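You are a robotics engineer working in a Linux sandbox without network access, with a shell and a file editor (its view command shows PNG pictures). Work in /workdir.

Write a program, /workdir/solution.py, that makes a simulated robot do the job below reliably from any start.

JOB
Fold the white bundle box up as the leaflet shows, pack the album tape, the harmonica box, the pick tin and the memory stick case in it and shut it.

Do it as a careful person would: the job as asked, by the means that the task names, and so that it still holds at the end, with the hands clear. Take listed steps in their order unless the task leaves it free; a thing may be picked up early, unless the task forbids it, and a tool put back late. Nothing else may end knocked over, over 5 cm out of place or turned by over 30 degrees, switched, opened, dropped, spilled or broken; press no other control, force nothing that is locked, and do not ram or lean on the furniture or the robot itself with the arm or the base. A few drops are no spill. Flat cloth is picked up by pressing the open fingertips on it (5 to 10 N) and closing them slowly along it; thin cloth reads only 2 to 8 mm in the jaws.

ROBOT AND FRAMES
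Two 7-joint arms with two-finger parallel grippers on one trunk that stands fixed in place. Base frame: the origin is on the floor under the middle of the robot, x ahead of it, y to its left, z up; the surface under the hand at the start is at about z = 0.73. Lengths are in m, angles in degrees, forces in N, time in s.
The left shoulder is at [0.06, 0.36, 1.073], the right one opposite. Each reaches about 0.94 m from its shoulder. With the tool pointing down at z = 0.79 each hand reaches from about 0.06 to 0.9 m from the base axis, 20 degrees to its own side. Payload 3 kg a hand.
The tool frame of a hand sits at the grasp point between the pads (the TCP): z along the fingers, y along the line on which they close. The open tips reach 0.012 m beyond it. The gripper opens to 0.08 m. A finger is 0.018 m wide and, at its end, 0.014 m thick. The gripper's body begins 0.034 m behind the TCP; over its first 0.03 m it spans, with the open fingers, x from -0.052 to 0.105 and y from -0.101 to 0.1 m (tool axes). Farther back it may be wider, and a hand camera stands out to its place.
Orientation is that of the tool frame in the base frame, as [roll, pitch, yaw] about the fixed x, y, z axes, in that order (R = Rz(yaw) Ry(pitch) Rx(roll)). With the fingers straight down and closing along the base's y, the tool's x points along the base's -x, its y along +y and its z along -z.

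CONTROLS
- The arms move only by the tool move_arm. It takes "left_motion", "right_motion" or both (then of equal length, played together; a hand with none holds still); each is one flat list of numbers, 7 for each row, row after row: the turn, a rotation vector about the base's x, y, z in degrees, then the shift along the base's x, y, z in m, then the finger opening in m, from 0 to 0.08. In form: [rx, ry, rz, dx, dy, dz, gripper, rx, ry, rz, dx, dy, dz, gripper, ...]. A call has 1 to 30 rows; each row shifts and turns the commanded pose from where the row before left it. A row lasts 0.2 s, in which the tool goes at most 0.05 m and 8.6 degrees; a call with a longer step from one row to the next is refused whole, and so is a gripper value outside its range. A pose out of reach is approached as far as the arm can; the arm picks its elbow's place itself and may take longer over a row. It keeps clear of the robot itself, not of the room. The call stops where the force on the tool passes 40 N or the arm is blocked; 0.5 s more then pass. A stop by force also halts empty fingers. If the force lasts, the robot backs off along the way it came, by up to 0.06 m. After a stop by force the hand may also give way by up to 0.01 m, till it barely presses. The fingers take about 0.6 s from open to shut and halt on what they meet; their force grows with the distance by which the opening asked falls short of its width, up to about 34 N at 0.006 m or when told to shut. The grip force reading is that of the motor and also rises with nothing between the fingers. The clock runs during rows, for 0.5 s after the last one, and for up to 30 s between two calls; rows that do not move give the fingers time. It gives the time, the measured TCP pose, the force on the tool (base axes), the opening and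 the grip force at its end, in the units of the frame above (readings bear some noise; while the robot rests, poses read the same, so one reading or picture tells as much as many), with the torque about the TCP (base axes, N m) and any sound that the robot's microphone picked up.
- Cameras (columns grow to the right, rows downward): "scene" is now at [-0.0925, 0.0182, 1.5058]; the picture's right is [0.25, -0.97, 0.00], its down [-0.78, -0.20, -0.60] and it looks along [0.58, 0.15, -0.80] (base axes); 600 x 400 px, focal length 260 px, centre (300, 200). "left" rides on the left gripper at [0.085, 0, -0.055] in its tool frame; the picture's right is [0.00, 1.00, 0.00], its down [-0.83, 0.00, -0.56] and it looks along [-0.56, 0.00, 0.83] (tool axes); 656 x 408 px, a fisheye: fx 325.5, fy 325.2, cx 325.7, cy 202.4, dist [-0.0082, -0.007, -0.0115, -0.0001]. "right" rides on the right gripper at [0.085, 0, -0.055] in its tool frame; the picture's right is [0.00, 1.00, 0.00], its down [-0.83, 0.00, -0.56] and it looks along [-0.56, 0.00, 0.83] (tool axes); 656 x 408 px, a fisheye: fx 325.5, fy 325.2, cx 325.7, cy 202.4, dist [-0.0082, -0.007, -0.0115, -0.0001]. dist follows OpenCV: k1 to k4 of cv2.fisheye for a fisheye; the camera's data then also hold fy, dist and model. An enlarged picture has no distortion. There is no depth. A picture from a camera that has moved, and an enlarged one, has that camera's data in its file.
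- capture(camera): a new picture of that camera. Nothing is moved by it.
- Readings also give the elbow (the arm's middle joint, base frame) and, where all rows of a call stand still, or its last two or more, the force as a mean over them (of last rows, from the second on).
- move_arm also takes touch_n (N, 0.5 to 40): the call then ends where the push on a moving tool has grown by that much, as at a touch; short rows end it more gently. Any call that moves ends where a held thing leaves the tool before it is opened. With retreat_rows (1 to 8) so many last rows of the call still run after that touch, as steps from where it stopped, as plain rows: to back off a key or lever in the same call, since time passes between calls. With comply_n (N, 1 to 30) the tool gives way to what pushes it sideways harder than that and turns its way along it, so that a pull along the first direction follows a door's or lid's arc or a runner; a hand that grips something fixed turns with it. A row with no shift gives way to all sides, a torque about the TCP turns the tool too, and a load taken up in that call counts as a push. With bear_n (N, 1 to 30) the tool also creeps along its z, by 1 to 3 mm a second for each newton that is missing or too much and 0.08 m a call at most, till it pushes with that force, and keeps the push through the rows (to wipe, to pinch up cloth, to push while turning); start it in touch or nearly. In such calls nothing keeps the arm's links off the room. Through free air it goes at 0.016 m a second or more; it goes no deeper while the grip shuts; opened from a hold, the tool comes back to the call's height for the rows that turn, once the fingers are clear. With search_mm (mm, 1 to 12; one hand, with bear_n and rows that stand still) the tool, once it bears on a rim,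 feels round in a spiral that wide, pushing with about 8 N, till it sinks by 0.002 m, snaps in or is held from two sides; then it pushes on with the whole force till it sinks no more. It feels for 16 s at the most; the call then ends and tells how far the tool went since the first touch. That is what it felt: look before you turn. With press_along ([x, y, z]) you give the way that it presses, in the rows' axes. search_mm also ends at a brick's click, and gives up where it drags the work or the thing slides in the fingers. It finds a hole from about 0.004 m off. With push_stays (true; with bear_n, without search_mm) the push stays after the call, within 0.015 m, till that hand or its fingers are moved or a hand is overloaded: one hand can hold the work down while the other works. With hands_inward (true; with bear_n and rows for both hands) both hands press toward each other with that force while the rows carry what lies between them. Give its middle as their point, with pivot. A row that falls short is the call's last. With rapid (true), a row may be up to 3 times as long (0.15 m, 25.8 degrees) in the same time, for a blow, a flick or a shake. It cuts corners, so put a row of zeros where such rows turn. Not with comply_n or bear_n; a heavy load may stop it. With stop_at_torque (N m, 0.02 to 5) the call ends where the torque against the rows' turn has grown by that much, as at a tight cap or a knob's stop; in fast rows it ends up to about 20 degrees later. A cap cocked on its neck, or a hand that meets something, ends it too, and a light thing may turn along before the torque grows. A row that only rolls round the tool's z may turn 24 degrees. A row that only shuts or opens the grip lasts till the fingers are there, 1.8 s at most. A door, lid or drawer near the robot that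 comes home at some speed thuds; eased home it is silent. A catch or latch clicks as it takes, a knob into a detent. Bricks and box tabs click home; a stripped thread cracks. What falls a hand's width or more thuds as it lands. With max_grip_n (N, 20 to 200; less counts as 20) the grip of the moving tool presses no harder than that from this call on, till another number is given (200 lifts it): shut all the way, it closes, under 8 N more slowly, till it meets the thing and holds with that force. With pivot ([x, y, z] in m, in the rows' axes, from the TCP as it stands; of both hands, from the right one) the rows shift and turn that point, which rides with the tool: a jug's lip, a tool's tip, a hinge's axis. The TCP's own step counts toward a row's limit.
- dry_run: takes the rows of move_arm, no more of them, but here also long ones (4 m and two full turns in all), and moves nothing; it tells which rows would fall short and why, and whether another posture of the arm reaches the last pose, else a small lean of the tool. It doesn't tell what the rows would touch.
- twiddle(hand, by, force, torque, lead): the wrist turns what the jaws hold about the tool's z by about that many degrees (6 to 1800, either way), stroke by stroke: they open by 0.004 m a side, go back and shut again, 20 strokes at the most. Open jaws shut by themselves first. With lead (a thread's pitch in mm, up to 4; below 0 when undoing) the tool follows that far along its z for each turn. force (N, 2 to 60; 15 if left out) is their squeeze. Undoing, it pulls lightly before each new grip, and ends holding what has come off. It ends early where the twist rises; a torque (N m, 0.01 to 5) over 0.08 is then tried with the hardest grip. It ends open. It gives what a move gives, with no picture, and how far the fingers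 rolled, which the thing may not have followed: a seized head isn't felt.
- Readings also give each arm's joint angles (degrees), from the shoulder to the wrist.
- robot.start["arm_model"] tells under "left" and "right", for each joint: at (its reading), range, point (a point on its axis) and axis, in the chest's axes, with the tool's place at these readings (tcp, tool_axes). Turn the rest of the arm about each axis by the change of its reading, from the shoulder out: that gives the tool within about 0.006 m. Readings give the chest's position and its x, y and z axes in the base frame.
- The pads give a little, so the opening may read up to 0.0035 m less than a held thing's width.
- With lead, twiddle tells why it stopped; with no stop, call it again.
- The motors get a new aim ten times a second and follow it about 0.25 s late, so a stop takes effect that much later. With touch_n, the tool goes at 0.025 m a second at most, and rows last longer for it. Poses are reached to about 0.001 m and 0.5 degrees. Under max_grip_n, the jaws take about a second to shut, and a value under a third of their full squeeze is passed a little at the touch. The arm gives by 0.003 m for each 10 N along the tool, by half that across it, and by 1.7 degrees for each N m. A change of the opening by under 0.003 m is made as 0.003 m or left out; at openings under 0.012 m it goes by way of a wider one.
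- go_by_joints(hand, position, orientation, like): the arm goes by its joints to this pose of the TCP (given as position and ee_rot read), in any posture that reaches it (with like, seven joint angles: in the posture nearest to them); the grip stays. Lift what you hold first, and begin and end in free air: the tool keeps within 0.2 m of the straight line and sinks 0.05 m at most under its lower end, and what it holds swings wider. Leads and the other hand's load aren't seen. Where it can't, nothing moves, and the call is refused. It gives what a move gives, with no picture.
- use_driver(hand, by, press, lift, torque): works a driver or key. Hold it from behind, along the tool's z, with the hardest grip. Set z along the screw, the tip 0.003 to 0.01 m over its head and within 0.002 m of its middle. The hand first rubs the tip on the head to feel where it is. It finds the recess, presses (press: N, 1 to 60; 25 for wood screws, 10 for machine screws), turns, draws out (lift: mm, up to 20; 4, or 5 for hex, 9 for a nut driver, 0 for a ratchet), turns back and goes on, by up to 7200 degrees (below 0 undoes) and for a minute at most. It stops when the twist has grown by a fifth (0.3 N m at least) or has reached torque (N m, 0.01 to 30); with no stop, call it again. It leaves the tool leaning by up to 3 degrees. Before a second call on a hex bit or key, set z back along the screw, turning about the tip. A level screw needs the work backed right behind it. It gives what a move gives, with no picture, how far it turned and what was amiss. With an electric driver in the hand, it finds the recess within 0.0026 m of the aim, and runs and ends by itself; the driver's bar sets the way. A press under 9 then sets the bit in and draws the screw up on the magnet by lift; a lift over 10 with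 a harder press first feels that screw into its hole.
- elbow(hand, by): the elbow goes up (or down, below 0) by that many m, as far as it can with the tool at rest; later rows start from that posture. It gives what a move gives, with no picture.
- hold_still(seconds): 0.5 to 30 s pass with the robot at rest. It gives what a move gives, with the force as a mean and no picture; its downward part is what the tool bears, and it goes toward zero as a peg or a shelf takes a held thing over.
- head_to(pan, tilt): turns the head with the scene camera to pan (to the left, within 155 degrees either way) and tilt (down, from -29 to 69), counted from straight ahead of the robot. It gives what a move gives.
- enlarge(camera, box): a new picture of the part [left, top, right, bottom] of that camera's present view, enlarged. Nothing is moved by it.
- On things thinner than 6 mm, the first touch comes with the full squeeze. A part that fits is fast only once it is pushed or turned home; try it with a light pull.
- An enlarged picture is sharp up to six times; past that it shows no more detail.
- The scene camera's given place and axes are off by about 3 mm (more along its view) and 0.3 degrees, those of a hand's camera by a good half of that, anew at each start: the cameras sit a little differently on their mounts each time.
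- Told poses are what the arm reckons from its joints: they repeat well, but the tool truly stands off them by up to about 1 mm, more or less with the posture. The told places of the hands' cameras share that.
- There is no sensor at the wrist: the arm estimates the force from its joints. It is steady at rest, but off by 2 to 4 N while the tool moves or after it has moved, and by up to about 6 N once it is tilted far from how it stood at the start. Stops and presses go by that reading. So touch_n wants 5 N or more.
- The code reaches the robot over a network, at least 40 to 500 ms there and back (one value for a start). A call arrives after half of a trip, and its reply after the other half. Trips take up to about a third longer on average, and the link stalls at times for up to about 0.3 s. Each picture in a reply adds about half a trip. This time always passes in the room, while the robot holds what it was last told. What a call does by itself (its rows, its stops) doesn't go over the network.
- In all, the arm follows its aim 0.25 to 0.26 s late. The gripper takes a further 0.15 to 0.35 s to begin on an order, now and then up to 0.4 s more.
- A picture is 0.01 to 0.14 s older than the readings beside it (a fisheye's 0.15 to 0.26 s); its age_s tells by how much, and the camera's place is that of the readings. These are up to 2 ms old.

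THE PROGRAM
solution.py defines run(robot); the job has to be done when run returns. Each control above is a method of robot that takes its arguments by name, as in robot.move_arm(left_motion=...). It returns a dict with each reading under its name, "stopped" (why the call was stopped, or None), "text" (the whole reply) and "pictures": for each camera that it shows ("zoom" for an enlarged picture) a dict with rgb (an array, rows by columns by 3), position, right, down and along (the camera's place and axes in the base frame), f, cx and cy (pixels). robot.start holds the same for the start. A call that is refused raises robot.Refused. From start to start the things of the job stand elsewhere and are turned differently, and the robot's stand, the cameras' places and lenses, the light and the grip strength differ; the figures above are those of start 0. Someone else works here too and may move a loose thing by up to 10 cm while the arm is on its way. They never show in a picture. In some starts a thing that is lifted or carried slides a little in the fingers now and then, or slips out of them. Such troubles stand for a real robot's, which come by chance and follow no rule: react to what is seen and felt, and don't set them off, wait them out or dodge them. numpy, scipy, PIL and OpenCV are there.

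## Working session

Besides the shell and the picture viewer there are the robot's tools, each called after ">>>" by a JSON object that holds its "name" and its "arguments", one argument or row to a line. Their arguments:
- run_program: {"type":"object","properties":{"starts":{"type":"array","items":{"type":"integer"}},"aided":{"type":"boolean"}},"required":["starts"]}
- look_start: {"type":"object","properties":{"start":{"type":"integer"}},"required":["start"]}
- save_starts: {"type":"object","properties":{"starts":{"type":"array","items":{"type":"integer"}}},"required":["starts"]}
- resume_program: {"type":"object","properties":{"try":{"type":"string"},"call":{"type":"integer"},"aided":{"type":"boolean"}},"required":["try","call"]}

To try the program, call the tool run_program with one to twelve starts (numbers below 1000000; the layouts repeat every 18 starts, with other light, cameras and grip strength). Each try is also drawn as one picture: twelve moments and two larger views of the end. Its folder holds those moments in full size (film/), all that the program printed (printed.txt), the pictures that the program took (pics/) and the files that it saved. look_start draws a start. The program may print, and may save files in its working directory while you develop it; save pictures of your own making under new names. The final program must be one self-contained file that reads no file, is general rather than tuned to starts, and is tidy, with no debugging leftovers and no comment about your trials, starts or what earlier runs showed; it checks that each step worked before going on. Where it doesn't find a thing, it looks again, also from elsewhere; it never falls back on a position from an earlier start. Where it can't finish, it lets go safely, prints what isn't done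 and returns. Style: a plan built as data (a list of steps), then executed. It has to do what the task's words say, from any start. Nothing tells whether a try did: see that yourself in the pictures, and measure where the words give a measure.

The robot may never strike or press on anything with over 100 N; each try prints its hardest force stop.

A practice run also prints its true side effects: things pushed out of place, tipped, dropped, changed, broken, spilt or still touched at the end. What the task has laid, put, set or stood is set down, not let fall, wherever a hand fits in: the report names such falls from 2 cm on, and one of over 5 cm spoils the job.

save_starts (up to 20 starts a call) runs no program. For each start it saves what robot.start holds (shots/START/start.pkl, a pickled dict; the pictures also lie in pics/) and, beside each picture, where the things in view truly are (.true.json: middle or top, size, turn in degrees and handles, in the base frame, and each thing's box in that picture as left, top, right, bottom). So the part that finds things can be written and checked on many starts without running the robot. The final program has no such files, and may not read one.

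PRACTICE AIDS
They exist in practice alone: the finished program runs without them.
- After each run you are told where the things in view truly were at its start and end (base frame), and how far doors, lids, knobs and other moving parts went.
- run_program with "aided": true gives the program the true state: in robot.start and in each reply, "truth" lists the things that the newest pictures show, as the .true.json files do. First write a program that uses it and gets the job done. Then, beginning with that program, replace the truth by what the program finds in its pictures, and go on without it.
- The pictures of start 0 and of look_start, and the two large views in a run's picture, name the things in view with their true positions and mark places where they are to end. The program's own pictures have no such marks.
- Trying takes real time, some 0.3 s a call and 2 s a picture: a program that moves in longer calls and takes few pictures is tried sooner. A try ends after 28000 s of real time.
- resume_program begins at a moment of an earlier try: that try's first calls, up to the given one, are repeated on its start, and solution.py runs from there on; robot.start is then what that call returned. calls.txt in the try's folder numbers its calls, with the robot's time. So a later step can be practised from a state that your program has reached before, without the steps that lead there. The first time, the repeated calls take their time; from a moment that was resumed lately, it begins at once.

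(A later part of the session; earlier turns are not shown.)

View /tmp/a.png

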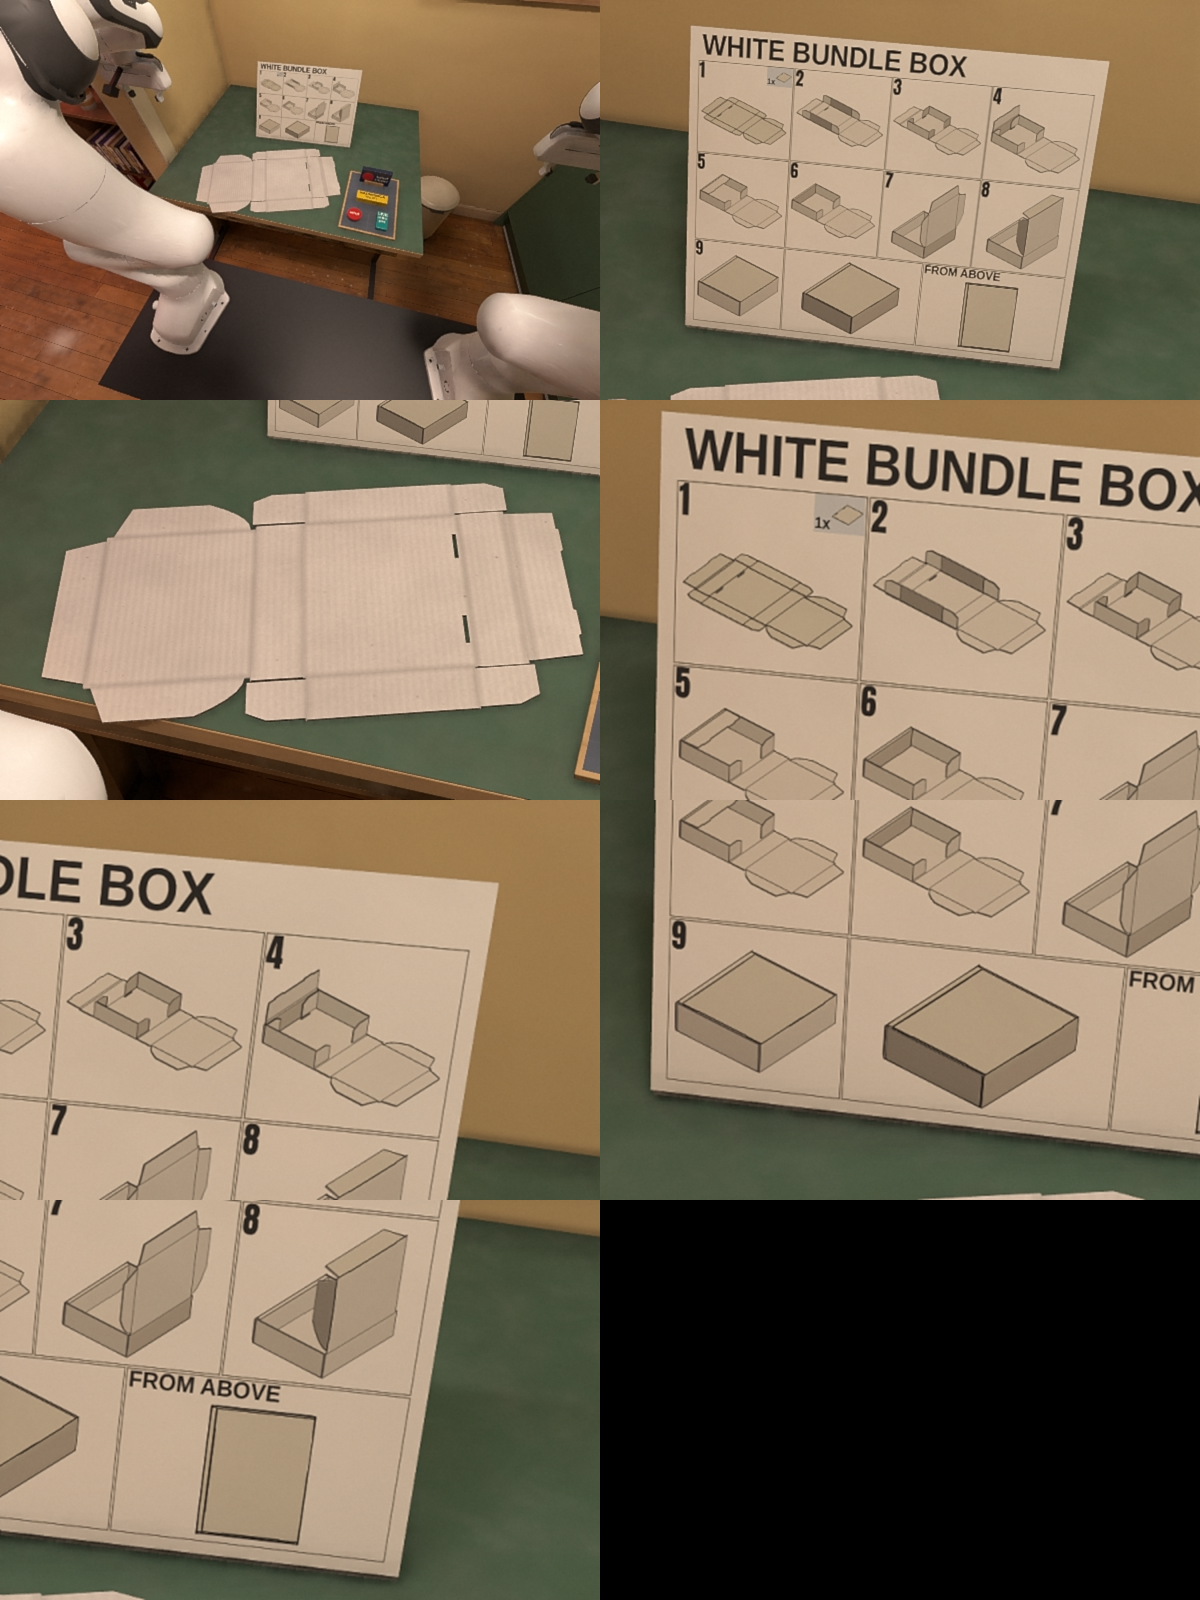

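```bash
cd /workdir; python3 -c "
import json,pickle
N=set()
for i in range(18):
    T={}
    for c in ('scene','left','right'):
        for t in json.load(open(f'shots/{i}/pics/000_{c}.true.json'))['things']: T[t['name']]=t
    d=pickle.load(open(f'shots/{i}/start.pkl','rb'))
    b=T['white bundle box']; g=T.get('bundle goods board',{})
    print(i,b['centre'],b['size'],b['yaw'],'| board',g.get('centre'),g.get('yaw'),'|',d['left_position'],d['right_position'],d['chest position'],len(T))
    if set(T)-N: print('   extra',[T[n] for n in set(T)-N] if i else ''); N|=set(T)
    print('      ',[(n[:5],T[n]['centre'],T[n]['yaw']) for n in ('album tape','harmonica box','pick tin','memory stick case') if n in T])
print(N)
"
```

```text
0 [0.558, 0.235, 0.731] [0.213, 0.173, 0.003] 19.0 | board [0.514, -0.093, 0.742] -91.0 | [0.5597, 0.3184, 0.9939] [0.5191, -0.1527, 0.9904] [-0.0001, 0.0001, 1.0731] 16
   extra 
       [('album', [0.609, -0.096, 0.773], -91.0), ('harmo', [0.519, -0.094, 0.751], -91.0), ('pick ', [0.435, -0.041, 0.748], -91.0), ('memor', [0.433, -0.136, 0.747], -91.0)]
1 [0.453, 0.217, 0.731] [0.213, 0.173, 0.003] 16.0 | board None None | [0.5513, 0.2997, 0.9637] [0.6111, -0.2628, 1.0704] [0.0001, 0.0, 1.0729] 16
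   extra [{'name': 'white bundle box inner wall', 'centre': [0.501, 0.054, 0.731], 'handles': [[0.506, 0.038, 0.731]], 'moves': 'turns', 'axis': [-0.96, -0.28, 0.0], 'pivot': [0.494, 0.079, 0.731], 'now': -0.0, 'shut_open': [90.0, 0.0], 'box': [502, -63, 605, 108]}, {'name': 'white bundle box right front ear', 'centre': [0.612, 0.146, 0.731], 'handles': [[0.614, 0.123, 0.731]], 'moves': 'turns', 'axis': [-0.96, -0.28, 0.0], 'pivot': [0.604, 0.174, 0.731], 'now': -0.0, 'shut_open': [90.0, 0.0], 'box': [567, 83, 603, 126]}, {'name': 'box leaflet', 'centre': [0.773, 0.246, 0.863], 'size': [0.42, 0.193, 0.265], 'yaw': -92.0, 'tilt': 0, 'foot_top_z': [0.73, 0.995], 'box': [479, 130, 676, 373]}, {'name': 'white bundle box wall top', 'centre': [0.493, 0.082, 0.731], 'moves': 'turns', 'axis': [-0.96, -0.28, 0.0], 'pivot': [0.492, 0.085, 0.731], 'now': -0.0, 'shut_open': [90.0, 0.0], 'box': [525, -56, 607, 102]}]
       [('album', [0.547, -0.146, 0.773], -92.0), ('harmo', [0.457, -0.143, 0.751], -92.0), ('pick ', [0.374, -0.091, 0.748], -92.0), ('memor', [0.371, -0.186, 0.747], -92.0)]
2 [0.523, 0.122, 0.731] [0.213, 0.173, 0.003] -2.0 | board [0.497, -0.276, 0.742] -99.0 | [0.5907, 0.0144, 0.972] [0.5465, -0.3552, 0.9802] [-0.0, 0.0001, 1.073] 16
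   extra [{'name': 'white bundle box left front ear', 'centre': [0.387, 0.014, 0.731], 'handles': [[0.397, -0.009, 0.731]], 'moves': 'turns', 'axis': [-1.0, 0.04, 0.0], 'pivot': [0.388, 0.044, 0.731], 'now': -0.0, 'shut_open': [90.0, 0.0], 'box': [591, -19, 650, 53]}]
       [('album', [0.591, -0.292, 0.773], -99.0), ('harmo', [0.502, -0.277, 0.751], -99.0), ('pick ', [0.426, -0.214, 0.748], -99.0), ('memor', [0.411, -0.308, 0.747], -99.0)]
3 [0.45, 0.168, 0.731] [0.213, 0.173, 0.003] 13.0 | board [0.502, -0.173, 0.742] -84.0 | [0.53, 0.1906, 1.0626] [0.6198, -0.2723, 0.9707] [0.0, 0.0001, 1.073] 16
       [('album', [0.596, -0.163, 0.773], -84.0), ('harmo', [0.507, -0.172, 0.751], -84.0), ('pick ', [0.417, -0.131, 0.748], -84.0), ('memor', [0.427, -0.226, 0.747], -84.0)]
4 [0.462, 0.224, 0.731] [0.213, 0.173, 0.003] 17.0 | board None None | [0.5294, 0.3194, 0.9812] [0.4771, -0.1895, 1.0579] [-0.0001, 0.0001, 1.073] 16
       [('album', [0.536, -0.065, 0.773], -78.0), ('harmo', [0.448, -0.083, 0.751], -78.0), ('pick ', [0.354, -0.051, 0.748], -78.0), ('memor', [0.373, -0.144, 0.747], -78.0)]
5 [0.489, 0.069, 0.731] [0.213, 0.173, 0.003] 6.0 | board [0.5, -0.258, 0.742] 107.0 | [0.5314, 0.1493, 1.0098] [0.443, -0.2657, 0.9673] [0.0001, -0.0001, 1.0729] 16
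       [('album', [0.409, -0.286, 0.773], 107.0), ('harmo', [0.495, -0.26, 0.751], 107.0), ('pick ', [0.591, -0.283, 0.748], 107.0), ('memor', [0.564, -0.192, 0.747], 107.0)]
6 [0.495, 0.185, 0.731] [0.213, 0.173, 0.003] 13.0 | board [0.497, -0.151, 0.742] -86.0 | [0.6225, 0.1936, 1.0563] [0.6333, -0.2483, 1.0709] [-0.0001, -0.0001, 1.0729] 16
       [('album', [0.592, -0.144, 0.773], -86.0), ('harmo', [0.502, -0.151, 0.751], -86.0), ('pick ', [0.413, -0.107, 0.748], -86.0), ('memor', [0.42, -0.202, 0.747], -86.0)]
7 [0.458, 0.266, 0.731] [0.213, 0.173, 0.003] -11.0 | board [0.436, -0.098, 0.742] -95.0 | [0.5064, 0.3282, 1.0084] [0.4979, -0.1669, 1.0378] [-0.0, 0.0002, 1.0731] 16
       [('album', [0.531, -0.107, 0.773], -95.0), ('harmo', [0.441, -0.098, 0.751], -95.0), ('pick ', [0.361, -0.041, 0.748], -95.0), ('memor', [0.352, -0.135, 0.747], -95.0)]
8 [0.561, 0.267, 0.731] [0.213, 0.173, 0.003] -2.0 | board [0.56, -0.08, 0.742] -173.0 | [0.5552, 0.2521, 1.0296] [0.5987, -0.1917, 0.9795] [0.0001, -0.0001, 1.073] 16
       [('album', [0.572, -0.175, 0.773], -173.0), ('harmo', [0.561, -0.085, 0.751], -173.0), ('pick ', [0.599, 0.005, 0.748], -173.0), ('memor', [0.505, -0.007, 0.747], -173.0)]
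9 [0.534, 0.239, 0.731] [0.213, 0.173, 0.003] 20.0 | board [0.538, -0.098, 0.742] -95.0 | [0.5788, 0.3763, 1.0455] [0.6151, -0.1691, 1.055] [0.0001, -0.0001, 1.0731] 16
   extra [{'name': 'white bundle box lid flap', 'centre': [0.425, 0.542, 0.731], 'handles': [[0.421, 0.555, 0.731]], 'moves': 'turns', 'axis': [0.94, 0.34, 0.0], 'pivot': [0.433, 0.522, 0.731], 'now': 0.0, 'shut_open': [90.0, 0.0]}]
       [('album', [0.633, -0.107, 0.773], -95.0), ('harmo', [0.543, -0.098, 0.751], -95.0), ('pick ', [0.463, -0.041, 0.748], -95.0), ('memor', [0.455, -0.135, 0.747], -95.0)]
10 [0.561, 0.186, 0.731] [0.213, 0.173, 0.003] 27.0 | board [0.594, -0.125, 0.742] -74.0 | [0.5316, 0.2273, 1.0323] [0.565, -0.2527, 0.9839] [0.0, 0.0, 1.073] 16
       [('album', [0.685, -0.1, 0.773], -74.0), ('harmo', [0.599, -0.124, 0.751], -74.0), ('pick ', [0.503, -0.099, 0.748], -74.0), ('memor', [0.529, -0.19, 0.747], -74.0)]
11 [0.545, 0.122, 0.731] [0.213, 0.173, 0.003] 13.0 | board [0.528, -0.209, 0.742] -105.0 | [0.612, 0.2347, 1.0636] [0.5463, -0.3498, 1.0703] [0.0001, 0.0, 1.0731] 16
       [('album', [0.62, -0.234, 0.773], -105.0), ('harmo', [0.533, -0.21, 0.751], -105.0), ('pick ', [0.464, -0.139, 0.748], -105.0), ('memor', [0.439, -0.231, 0.747], -105.0)]
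12 [0.576, 0.251, 0.731] [0.213, 0.173, 0.003] 30.0 | board [0.543, -0.131, 0.742] -174.0 | [0.5391, 0.2516, 0.9885] [0.6031, -0.1661, 0.975] [-0.0003, -0.0001, 1.0731] 16
       [('album', [0.553, -0.226, 0.773], -174.0), ('harmo', [0.543, -0.136, 0.751], -174.0), ('pick ', [0.585, -0.047, 0.748], -174.0), ('memor', [0.49, -0.056, 0.747], -174.0)]
13 [0.508, 0.153, 0.731] [0.213, 0.173, 0.003] 32.0 | board [0.511, -0.224, 0.742] -92.0 | [0.5922, 0.2318, 0.989] [0.5268, -0.3073, 1.0622] [-0.0001, 0.0, 1.073] 16
       [('album', [0.606, -0.227, 0.773], -92.0), ('harmo', [0.516, -0.224, 0.751], -92.0), ('pick ', [0.432, -0.172, 0.748], -92.0), ('memor', [0.43, -0.267, 0.747], -92.0)]
14 [0.514, 0.218, 0.731] [0.213, 0.173, 0.003] 2.0 | board [0.545, -0.202, 0.742] -87.0 | [0.6258, 0.1731, 1.02] [0.5103, -0.2973, 1.0097] [0.0, -0.0, 1.0728] 16
       [('album', [0.64, -0.198, 0.773], -87.0), ('harmo', [0.55, -0.202, 0.751], -87.0), ('pick ', [0.462, -0.156, 0.748], -87.0), ('memor', [0.467, -0.251, 0.747], -87.0)]
15 [0.521, 0.223, 0.731] [0.213, 0.173, 0.003] 8.0 | board [0.452, -0.122, 0.742] -180.0 | [0.5751, 0.2866, 0.9945] [0.5137, -0.1762, 1.0548] [-0.0001, 0.0002, 1.0729] 16
       [('album', [0.452, -0.217, 0.773], -180.0), ('harmo', [0.452, -0.127, 0.751], -180.0), ('pick ', [0.502, -0.042, 0.748], -180.0), ('memor', [0.407, -0.042, 0.747], -180.0)]
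16 [0.446, 0.137, 0.731] [0.213, 0.173, 0.003] -15.0 | board [0.478, -0.2, 0.742] -87.0 | [0.632, 0.1411, 1.0085] [0.4648, -0.218, 0.9849] [0.0002, -0.0, 1.0729] 16
       [('album', [0.573, -0.195, 0.773], -87.0), ('harmo', [0.483, -0.2, 0.751], -87.0), ('pick ', [0.396, -0.154, 0.748], -87.0), ('memor', [0.4, -0.249, 0.747], -87.0)]
17 [0.559, 0.189, 0.731] [0.213, 0.173, 0.003] 19.0 | board None None | [0.5456, 0.2116, 0.9703] [0.5166, -0.2272, 1.0552] [0.0001, -0.0002, 1.0729] 16
       [('album', [0.688, -0.122, 0.773], -79.0), ('harmo', [0.6, -0.139, 0.751], -79.0), ('pick ', [0.507, -0.106, 0.748], -79.0), ('memor', [0.525, -0.199, 0.747], -79.0)]
{'white bundle box', 'white bundle box right lid wing', 'harmonica box', 'bundle goods board', 'white bundle box left lid wing', 'white bundle box front wall', 'white bundle box lid flap', 'white bundle box right side', 'white bundle box left back ear', 'white bundle box left side', 'album tape', 'white bundle box inside', 'white bundle box inner wall', 'memory stick case', 'white bundle box right back ear', 'white bundle box lid', 'white bundle box wall top', 'pick tin', 'white bundle box back wall', 'white bundle box right front ear', 'white bundle box left front ear', 'box leaflet'}
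```

View /workdir/runs/002_start0/film.png

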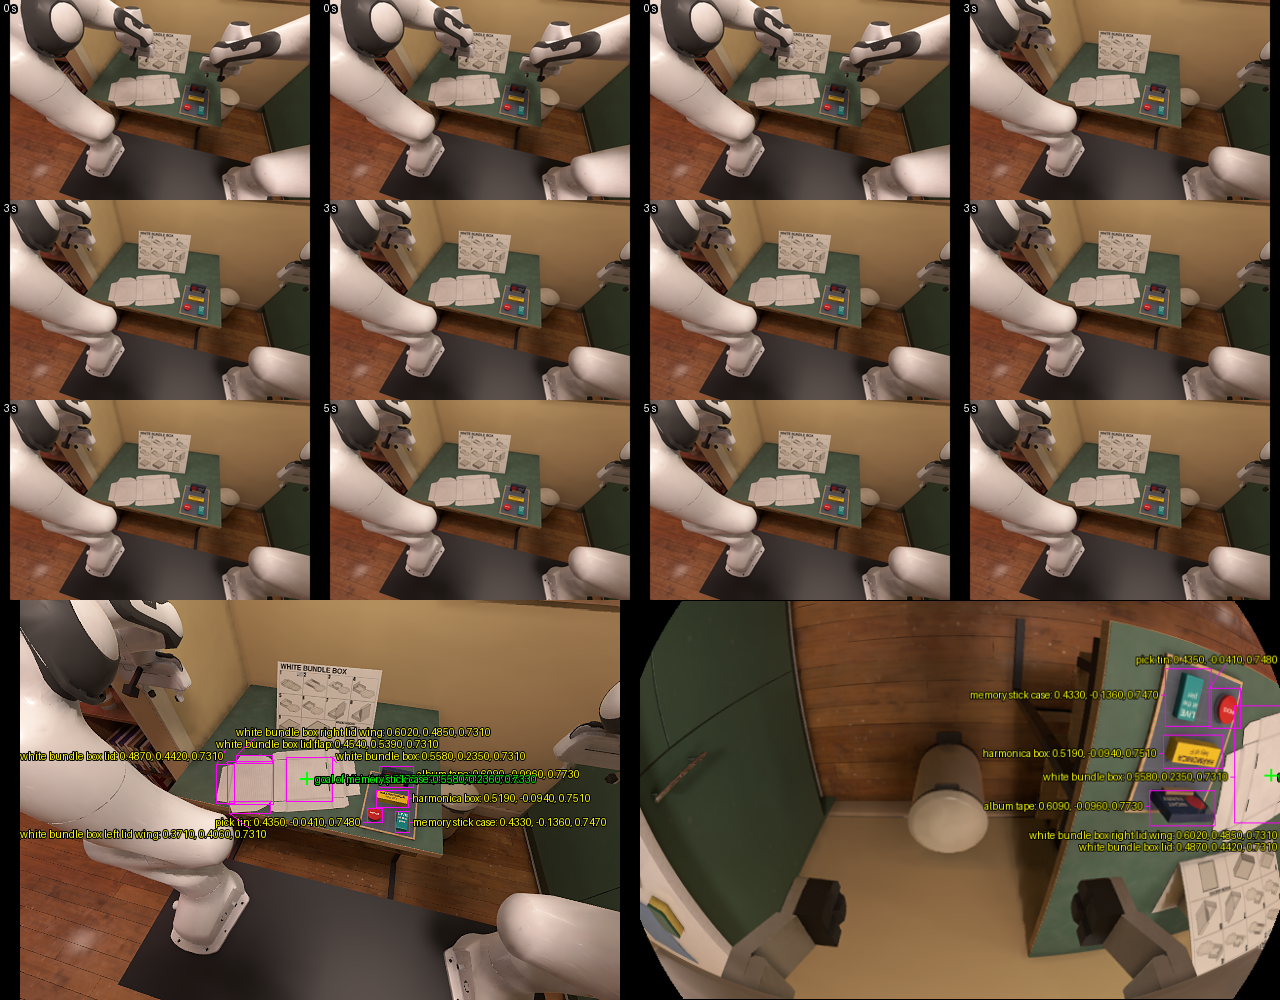

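```bash
cd /workdir; mkdir -p dev; cat > dev/geo0.py <<'E'
import json,pickle,numpy as np,collections
A=collections.defaultdict(list)
for i in range(18):
    T={}
    for c in ('scene','left','right'):
        for t in json.load(open(f'shots/{i}/pics/000_{c}.true.json'))['things']: T[t['name']]=t
    b=T['white bundle box']; c=np.array(b['centre'][:2])
    d=np.array(T['white bundle box lid']['centre'][:2])-c if 'white bundle box lid' in T else None
    if d is None: continue
    v=d/np.linalg.norm(d); u=np.array([v[1],-v[0]]); R=np.array([u,v])
    for n,t in T.items():
        for k in ('centre','pivot','top'):
            if k in t and 'white' in n: A[n[17:],k].append(R@(np.array(t[k][:2])-c))
        for h in t.get('handles',[]): A[n[17:],'handle'].append(R@(np.array(h[:2])-c))
    if 'box leaflet' in T: print(i,T['box leaflet']['centre'],T['box leaflet']['yaw'],b['centre'])
for k in sorted(A): print(k,len(A[k]),np.round(np.mean(A[k],0)*1000,1),np.round(np.std(A[k],0)*1000,1))
E
python3 dev/geo0.py
cat > solution.py <<'E'
import numpy as np, pickle
from scipy.spatial.transform import Rotation as Rot
def pose(r,h): return np.array(r[h+'_position']),Rot.from_euler('xyz',r[h+'_ee_rot'],degrees=True)
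def go(robot,r,h,p,R,g=0.08):
    p0,R0=pose(r,h); rv=(R*R0.inv()).as_rotvec(degrees=True); d=np.array(p)-p0
    n=int(max(np.linalg.norm(rv)/8,np.linalg.norm(d)/0.04))+1
    return robot.move_arm(**{h+'_motion':(list(rv/n)+list(d/n)+[g])*n})
def run(robot):
    r=robot.move_arm(right_motion=[0,0,0,-0.01,-0.02,0.01,0.08]*8)
    c=np.array([0.558,0.235,0.733]); a=np.radians(19); u=np.array([np.cos(a),np.sin(a),0]); v=np.array([-u[1],u[0],0])
    R=Rot.from_euler('z',19,degrees=True)*Rot.from_euler('y',25,degrees=True)*Rot.from_euler('xyz',[180,0,180],degrees=True)
    for y in (-0.13,0.05,0.23):
        cam=c+v*y-0.03*u+[0,0,0.29]
        r=go(robot,r,'left',cam-R.apply([0.085,0,-0.055]),R)
        print(r['left_position'],r['stopped'])
        robot.capture(camera='left')
        for bx in ([178,0,478,204],[178,204,478,408]):
            robot.enlarge(camera='left',box=bx)
    robot.enlarge(camera='scene',box=[185,60,345,225])
E
```

```text
1 [0.773, 0.246, 0.863] -92.0 [0.453, 0.217, 0.731]
4 [0.741, 0.329, 0.863] -90.0 [0.462, 0.224, 0.731]
7 [0.748, 0.262, 0.863] -91.0 [0.458, 0.266, 0.731]
9 [0.854, 0.328, 0.863] -86.0 [0.534, 0.239, 0.731]
11 [0.853, 0.147, 0.863] -91.0 [0.545, 0.122, 0.731]
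15 [0.803, 0.289, 0.863] -94.0 [0.521, 0.223, 0.731]
('', 'centre') 10 [0. 0.] [0. 0.]
('back wall', 'centre') 10 [ -0.  112.4] [0.3 0.4]
('back wall', 'pivot') 10 [ 0.1 86.7] [0.2 0.4]
('front wall', 'centre') 9 [   0.  -112.4] [0.5 0.5]
('front wall', 'pivot') 9 [  0.1 -86.5] [0.5 0.4]
('inner wall', 'centre') 2 [   0.6 -170. ] [0.2 0.1]
('inner wall', 'handle') 2 [   0.9 -186.9] [0.3 0.3]
('inner wall', 'pivot') 2 [   0.6 -144.4] [0.5 0.5]
('inside', 'top') 10 [0.  1.8] [0.4 0.5]
('left back ear', 'centre') 8 [-132.1  112. ] [0.2 0.5]
('left back ear', 'handle') 8 [-121.8  133.8] [0.4 0.5]
('left back ear', 'pivot') 8 [-132.8   83.4] [0.4 0.4]
('left front ear', 'centre') 3 [-131.8 -112.6] [0.4 0.4]
('left front ear', 'handle') 3 [-121.7 -135.3] [0.1 0.2]
('left front ear', 'pivot') 3 [-133.   -83.2] [0.1 0.6]
('left lid wing', 'centre') 1 [-121.4  222.4] [0. 0.]
('left lid wing', 'handle') 1 [-136.5  233.9] [0. 0.]
('left lid wing', 'pivot') 1 [-101.5  218.8] [0. 0.]
('left side', 'centre') 4 [-132.1    0.2] [0.4 0.2]
('left side', 'pivot') 4 [-106.7    0. ] [0.4 0.4]
('lid', 'centre') 10 [  0.  219.4] [0.  0.4]
('lid', 'pivot') 10 [  0.  137.5] [0.5 0.4]
('lid flap', 'centre') 1 [ -0.6 322. ] [0. 0.]
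('lid flap', 'handle') 1 [ -0.  335.6] [0. 0.]
('lid flap', 'pivot') 1 [2.000e-01 3.005e+02] [0. 0.]
('right back ear', 'centre') 10 [132.  111.7] [0.3 0.4]
('right back ear', 'handle') 10 [127.7 133.9] [0.5 0.4]
('right back ear', 'pivot') 10 [132.8  83.3] [0.3 0.5]
('right front ear', 'centre') 6 [ 132.2 -112.4] [0.8 0.3]
('right front ear', 'handle') 6 [ 127.9 -135.1] [0.6 0.3]
('right front ear', 'pivot') 6 [132.9 -82.9] [0.7 0.3]
('right lid wing', 'centre') 8 [121.9 222.6] [0.4 0.4]
('right lid wing', 'handle') 8 [137.  234.6] [0.3 0.3]
('right lid wing', 'pivot') 8 [101.9 219.3] [0.2 0.4]
('right side', 'centre') 10 [1.321e+02 1.000e-01] [0.4 0.2]
('right side', 'pivot') 10 [106.6   0. ] [0.5 0.5]
('wall top', 'centre') 5 [   0.2 -141.2] [0.5 0.4]
('wall top', 'pivot') 5 [-1.000e-01 -1.373e+02] [0.4 0.4]
```

>>> {"name": "run_program", "arguments": {
  "starts": [0]
}}

```text
start 0: the program ran to its end; ended at 13 s after 14 calls; force stops 0; side effects: none; picture: runs/003_start0/film.png
truly, at the start (base frame, m): white bundle box middle [0.558, 0.235, 0.731], turned 19.0 degrees; album tape middle [0.609, -0.096, 0.773], turned -91.0 degrees; white bundle box inside top [0.558, 0.236, 0.733], turned 19.0 degrees; harmonica box middle [0.519, -0.094, 0.751], turned -91.0 degrees; pick tin middle [0.435, -0.041, 0.748], turned -91.0 degrees; memory stick case middle [0.433, -0.136, 0.747], turned -91.0 degrees; bundle goods board middle [0.514, -0.093, 0.742], turned -91.0 degrees; white bundle box back wall middle [0.522, 0.341, 0.731], turned to -0.0 degrees (shut 90.0, open 0.0); white bundle box right back ear middle [0.647, 0.383, 0.731], turned to 0.0 degrees (shut 90.0, open 0.0); white bundle box right side middle [0.683,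 0.278, 0.731], turned to 0.0 degrees (shut 90.0, open 0.0); white bundle box lid middle [0.487, 0.442, 0.731], turned to 0.0 degrees (shut 90.0, open 0.0); white bundle box left back ear middle [0.397, 0.298, 0.731], turned to 0.0 degrees (shut 90.0, open 0.0); white bundle box right lid wing middle [0.602, 0.485, 0.731], turned to 0.0 degrees (shut 90.0, open 0.0); white bundle box left side middle [0.433, 0.192, 0.731], turned to 0.0 degrees (shut 90.0, open 0.0); white bundle box front wall middle [0.595, 0.128, 0.731], turned to -0.0 degrees (shut 90.0, open 0.0); white bundle box left lid wing middle [0.371, 0.406, 0.731], turned to 0.0 degrees (shut 90.0, open 0.0)
truly, at the end (base frame, m): white bundle box middle [0.558, 0.235, 0.731], turned 19.0 degrees; album tape middle [0.609, -0.096, 0.773], turned -91.0 degrees; white bundle box inside top [0.558, 0.236, 0.733], turned 19.0 degrees; harmonica box middle [0.519, -0.094, 0.751], turned -91.0 degrees; pick tin middle [0.435, -0.041, 0.748], turned -91.0 degrees; memory stick case middle [0.433, -0.136, 0.747], turned -91.0 degrees; white bundle box lid middle [0.487, 0.442, 0.731], turned to 0.0 degrees (shut 90.0, open 0.0); white bundle box lid flap middle [0.454, 0.539, 0.731], turned to 0.0 degrees (shut 90.0, open 0.0); white bundle box right lid wing middle [0.602, 0.485, 0.731], turned to 0.0 degrees (shut 90.0, open 0.0); white bundle box back wall middle [0.522, 0.341, 0.731], turned to -0.0 degrees (shut 90.0, open 0.0); white bundle box left lid wing middle [0.371, 0.406, 0.731], turned to 0.0 degrees (shut 90.0, open 0.0); white bundle box right back ear middle [0.647, 0.383, 0.731], turned to 0.0 degrees (shut 90.0, open 0.0); white bundle box left back ear middle [0.397, 0.298, 0.731],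 turned to 0.0 degrees (shut 90.0, open 0.0); white bundle box right side middle [0.683, 0.278, 0.731], turned to 0.0 degrees (shut 90.0, open 0.0); white bundle box left side middle [0.433, 0.192, 0.731], turned to 0.0 degrees (shut 90.0, open 0.0); white bundle box front wall middle [0.595, 0.128, 0.731], turned to -0.0 degrees (shut 90.0, open 0.0)
truly, parts that move: white bundle box back wall turns from 90 (shut) to 0 (open) degrees: -0 at the start, -0 to -0 on the way, -0 at the end; white bundle box right back ear turns from 90 (shut) to 0 (open) degrees: 0 at the start, 0 to 0 on the way, 0 at the end; white bundle box right side turns from 90 (shut) to 0 (open) degrees: 0 at the start, 0 to 0 on the way, 0 at the end; white bundle box lid turns from 90 (shut) to 0 (open) degrees: 0 at the start, 0 to 0 on the way, 0 at the end; white bundle box left back ear turns from 90 (shut) to 0 (open) degrees: 0 at the start, 0 to 0 on the way, 0 at the end; white bundle box right lid wing turns from 90 (shut) to 0 (open) degrees: 0 at the start, 0 to 0 on the way, 0 at the end; white bundle box left side turns from 90 (shut) to 0 (open) degrees: 0 at the start, 0 to 0 on the way, 0 at the end; white bundle box front wall turns from 90 (shut) to 0 (open) degrees: -0 at the start, -0 to -0 on the way, -0 at the end
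[0.6225, 0.1203, 0.9378] None
[0.5649, 0.2883, 0.9378] None
[0.5044, 0.4612, 0.9368] None
```

```bash
cd /workdir; cat > dev/lib.py <<'E'
import json,numpy as np,cv2
from PIL import Image
def load(f):
    d=json.load(open(f[:-4]+'.json')); d={k:(np.array(v) if isinstance(v,list) else v) for k,v in d.items()}
    d['rgb']=np.array(Image.open(f).convert('RGB')); return d
def project(pic,P):
    Q=(np.asarray(P)-pic['position'])@np.array([pic['right'],pic['down'],pic['along']]).T
    x,y,z=Q[...,0],Q[...,1],Q[...,2]
    if pic.get('model')=='fisheye':
        r=np.hypot(x,y)+1e-12; t=np.arctan2(r,z); k=pic['dist']
        td=t*(1+k[0]*t**2+k[1]*t**4+k[2]*t**6+k[3]*t**8)
        return np.stack([pic['cx']+pic['f']*td*x/r,pic['cy']+pic['fy']*td*y/r],-1)
    return np.stack([pic['cx']+pic['f']*x/z,pic['cy']+pic.get('fy',pic['f'])*y/z],-1)
E
python3 - <<'E'
import sys;sys.path.insert(0,'dev')
from lib import *
import glob
fs=sorted(glob.glob('runs/003_start0/pics/*.png'));print(fs)
c=np.array([0.558,0.2352,0.733]); a=np.radians(18.8); u=np.array([np.cos(a),np.sin(a),0]); v=np.array([-u[1],u[0],0])
S=3
V,U=np.meshgrid(np.arange(360*S,-220*S,-1)/S/1000,np.arange(180*S,-180*S,-1)/S/1000)
P=c+U[...,None]*u+V[...,None]*v
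out=np.zeros(U.shape+(3,),np.uint8); best=np.full(U.shape,1e9)
for f in fs:
    if 'left' not in f or '000' in f: continue
    p=load(f); uv=project(p,P).astype(np.float32)
    im=cv2.remap(p['rgb'],uv[...,0],uv[...,1],cv2.INTER_CUBIC)
    d=np.linalg.norm(P-p['position'],axis=-1); m=d<best
    out[m]=im[m]; best[m]=d[m]
for k in range(-200,361,20):
    x=(360-k)*S; cv2.line(out,(x,0),(x,12),(255,255,0)); cv2.putText(out,str(k),(x-12,26),0,0.4,(255,255,0))
    cv2.line(out,(x,530),(x,550),(0,0,255))
for k in range(-160,161,20):
    y=(180-k)*S; cv2.line(out,(0,y),(12,y),(255,255,0)); cv2.putText(out,str(k),(14,y+4),0,0.4,(255,255,0))
Image.fromarray(out).save('/tmp/a.png')
E
```

```text
['runs/003_start0/pics/000_left.png', 'runs/003_start0/pics/000_right.png', 'runs/003_start0/pics/000_scene.png', 'runs/003_start0/pics/003_left.png', 'runs/003_start0/pics/005_zoom.png', 'runs/003_start0/pics/006_zoom.png', 'runs/003_start0/pics/008_left.png', 'runs/003_start0/pics/009_zoom.png', 'runs/003_start0/pics/010_zoom.png', 'runs/003_start0/pics/013_left.png', 'runs/003_start0/pics/014_zoom.png', 'runs/003_start0/pics/015_zoom.png', 'runs/003_start0/pics/016_zoom.png']
```

View /tmp/a.png

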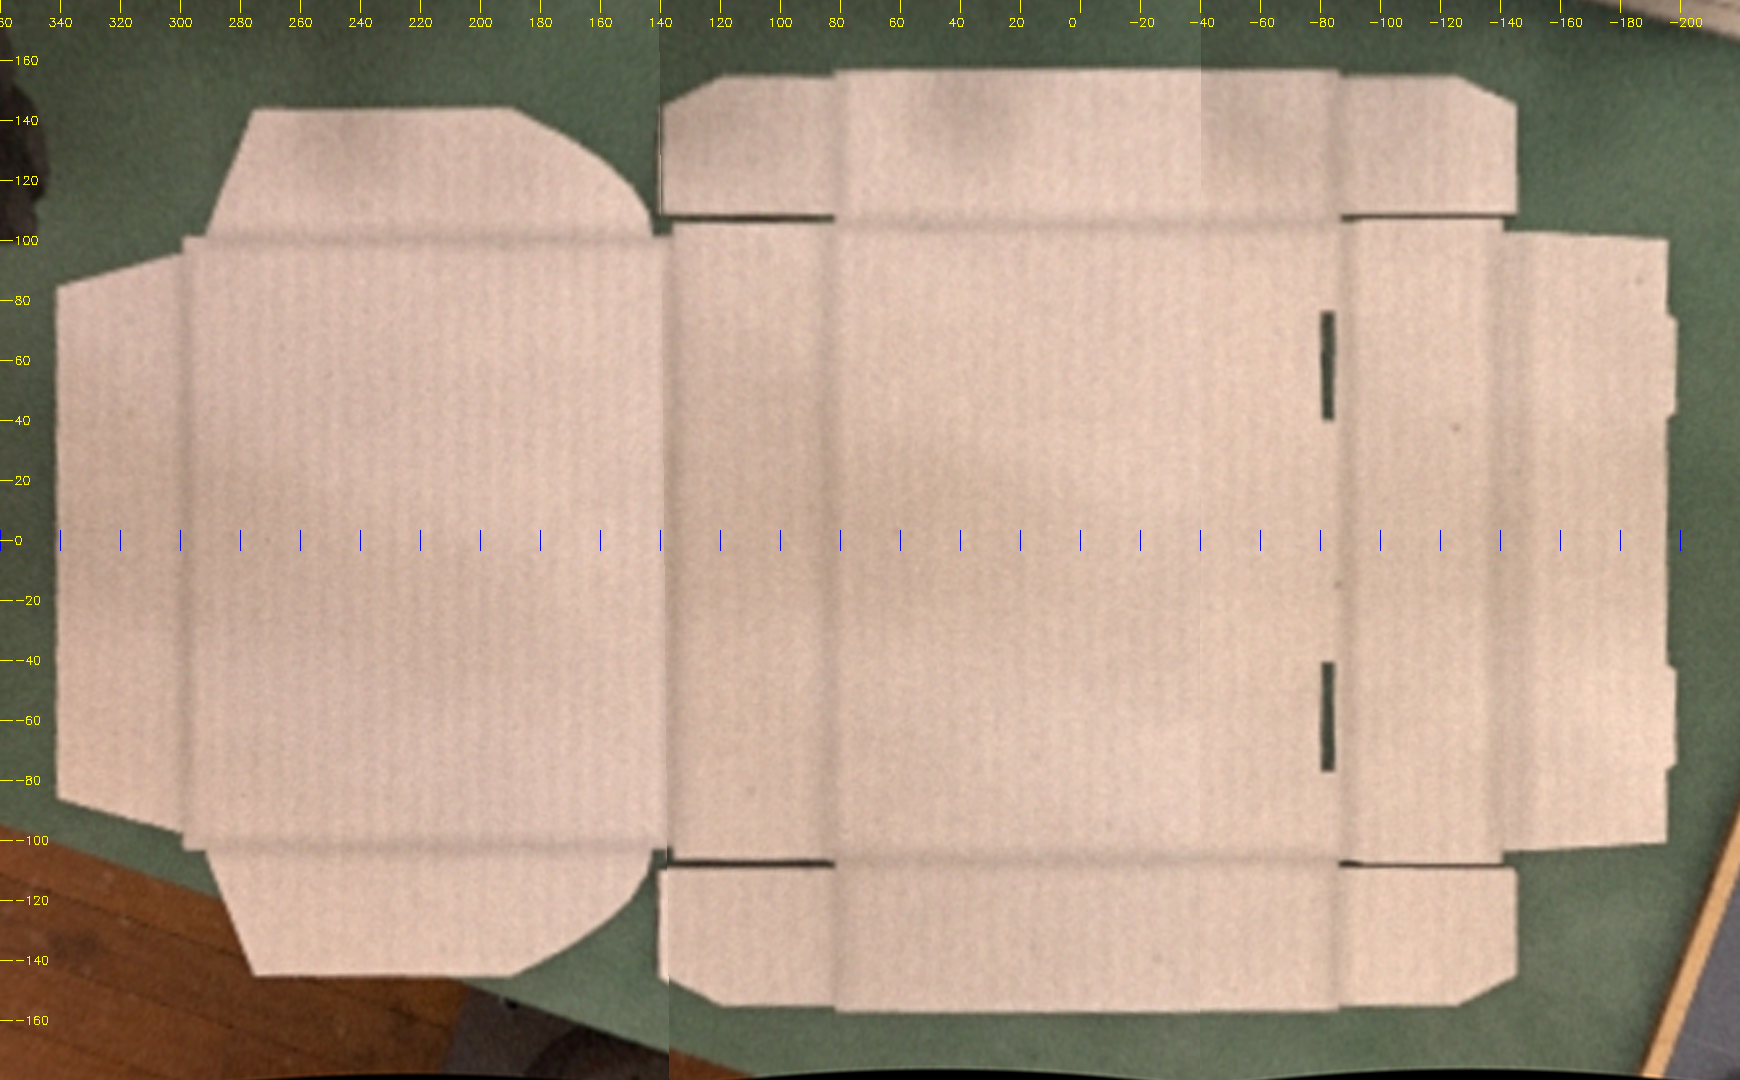

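```bash
cd /workdir; pip list 2>/dev/null | head -40; cat > dev/xbase.py <<'E'
import numpy as np, pickle, time
from scipy.spatial.transform import Rotation as Rot, Slerp
np.set_printoptions(precision=1,suppress=True,linewidth=200)
DOWN=Rot.from_euler('xyz',[180,0,180],degrees=True)
def rot(ax,a): return Rot.from_euler(ax,a,degrees=True)
class Bot:
    """poses in the box frame, mm, z=0 at the table"""
    def __init__(s,robot):
        s.robot=robot; s.r=robot.start; s.T={}; s.note(s.r)
        s.g={h:s.r[h+'_opening']*1000 for h in ('left','right')}
        s.O=np.array([0,0,730.]); s.B=rot('z',0)
        s.cmd={}
    def note(s,r):
        if 'left_position' in r: s.r=r
        for t in r.get('truth') or []: s.T[t['name'].replace('white bundle box ','')]=t
        s.last=[t['name'].replace('white bundle box ','') for t in r.get('truth') or []]
        return r
    def frame(s):
        b=s.T['white bundle box']; s.O=np.array([b['centre'][0]*1000,b['centre'][1]*1000,730.]); s.B=rot('z',b['yaw'])
    def world(s,h): return np.array(s.r[h+'_position'])*1000,Rot.from_euler('xyz',s.r[h+'_ee_rot'],degrees=True)
    def pose(s,h):
        p,R=s.world(h); return s.B.inv().apply(p-s.O),s.B.inv()*R
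    def force(s,h): return s.B.inv().apply(s.r[h+'_force'])
    def show(s,tag,hs=('left','right')):
        print(tag,'t',s.r['t'],*[f"{h[0]} p{s.pose(h)[0]} f{s.force(h)} g{s.r[h+'_opening']*1000:.1f}" for h in hs],s.r['stopped'] or '',s.r.get('sound',''))
    def ang(s,tag='',look=True):
        if look: s.note(s.robot.capture(camera='scene'))
        b=s.T['white bundle box']
        print('  ANG',tag,b['centre'],b['yaw'],b['tilt'],{''.join(w[0] for w in n.split())+('d' if n=='lid' else ''):s.T[n]['now'] for n in s.last if 'now' in s.T[n] and abs(s.T[n]['now'])>0.4})
    def zoom(s,p=(0,0,20),half=200):
        c=s.robot.start['pictures'].get('scene') or s.robot.capture(camera='scene')['pictures']['scene']
        q=(s.O+s.B.apply(p))/1000-c['position']; z=q@c['along']
        x,y=c['cx']+c['f']*(q@c['right'])/z,c['cy']+c['f']*(q@c['down'])/z; w=c['f']*half/1000/z
        return s.note(s.robot.enlarge(camera='scene',box=[int(x-w),int(y-w*2/3),int(x+w),int(y+w*2/3)]))
    def go(s,left=None,right=None,v=30,w=8,hold=0,**kw):
        """each hand: list of (p,R,g) waypoints, same count for both"""
        P={h:([x] if isinstance(x,tuple) else list(x)) for h,x in (('left',left),('right',right)) if x is not None}
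        cur={h:s.pose(h) for h in P}; rows={h:[] for h in P}
        for k in range(max(len(x) for x in P.values())):
            seg={};n=1
            for h in P:
                p,R,g=P[h][min(k,len(P[h])-1)]
                p=cur[h][0] if p is None else np.array(p,float); R=cur[h][1] if R is None else R; g=s.g[h] if g is None else g
                d=s.B.apply(p-cur[h][0]); rv=s.B.apply((R*cur[h][1].inv()).as_rotvec(degrees=True))
                n=max(n,int(np.ceil(np.linalg.norm(d)/v)),int(np.ceil(np.linalg.norm(rv)/w)))
                seg[h]=(rv,d,g); cur[h]=(p,R); s.g[h]=g
            for h in P:
                rv,d,g=seg[h]; rows[h]+=[list(rv/n)+list(d/n/1000)+[g/1000]]*n
        for h in P: rows[h]+=[[0]*6+[s.g[h]/1000]]*hold
        N=len(rows[h]); m=-(-N//30); 
        for c in np.array_split(np.arange(N),m):
            s.note(s.robot.move_arm(**{h+'_motion':[float(x) for i in c for x in rows[h][i]] for h in P},**kw))
            if s.r['stopped']:
                if 'touch_n' not in kw: print('STOP',s.r['stopped'])
                break
        return s.r
E
cat > dev/mk.sh <<'E'
#!/bin/bash
cd /workdir; cat dev/xbase.py - > solution.py
E
chmod +x dev/mk.sh
dev/mk.sh <<'E'
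def run(robot):
    b=Bot(robot)
    b.go(left=((450,560,330),None,None),right=((250,-150,480),None,None))
    robot.head_to(pan=-10,tilt=35)
    # hand pictures: tool pose relative to scene camera
    c=robot.capture(camera='scene')['pictures']['scene']
    def snap():
        p,R=b.world('right'); q=(p+R.apply([0,0,-40]))/1000-c['position']; z=q@c['along']
        x,y=c['cx']+c['f']*(q@c['right'])/z,c['cy']+c['f']*(q@c['down'])/z; w=c['f']*.15/z
        robot.enlarge(camera='scene',box=[int(x-w),int(y-w*2/3),int(x+w),int(y+w*2/3)])
        print('SNAP',b.r['right_position'],b.r['right_ee_rot'],b.r['right_opening'])
    b.go(right=((380,-60,480),rot('y',30)*DOWN,80)); snap()
    b.go(right=((380,-60,480),rot('y',30)*rot('z',90)*DOWN,0)); snap()
    b.go(right=((380,-60,480),rot('y',30)*rot('z',170)*DOWN,0)); snap()
    b.go(right=((380,-60,480),rot('z',90)*DOWN,0))
    b.go(right=((380,-60,400),DOWN,0))
    b.go(right=((380,-260,330),DOWN,0))
    # probe the table
    for R,nm in [(DOWN,'down')]+[(rot(ax,a)*DOWN,f'{ax}{a}') for ax,a in (('x',10),('x',20),('y',15),('y',30),('y',45),('y',-15),('y',-30))]:
        b.go(left=((750,520,60),R,0)) if 0 else None
    b.go(left=((640,560,100),DOWN,0))
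    b.go(left=((640,600,20),DOWN,0),hold=2); b.show('above',['left'])
    for i in range(8):
        b.note(robot.move_arm(left_motion=[0,0,0,0,0,-0.0015,0]+[0]*14)); b.show('step',['left'])
    b.note(robot.move_arm(left_motion=[0]*21)); b.show('zero',['left'])
    b.note(robot.move_arm(right_motion=[0]*21)); b.show('other',['left'])
    print(b.r['text'])
    b.go(left=((640,600,40),DOWN,0),hold=2); b.show('up',['left'])
    b.go(left=((640,600,0),DOWN,0),touch_n=6,v=3); b.show('touch',['left']);print(b.r['text'])
E
```

```text
(no output)
```

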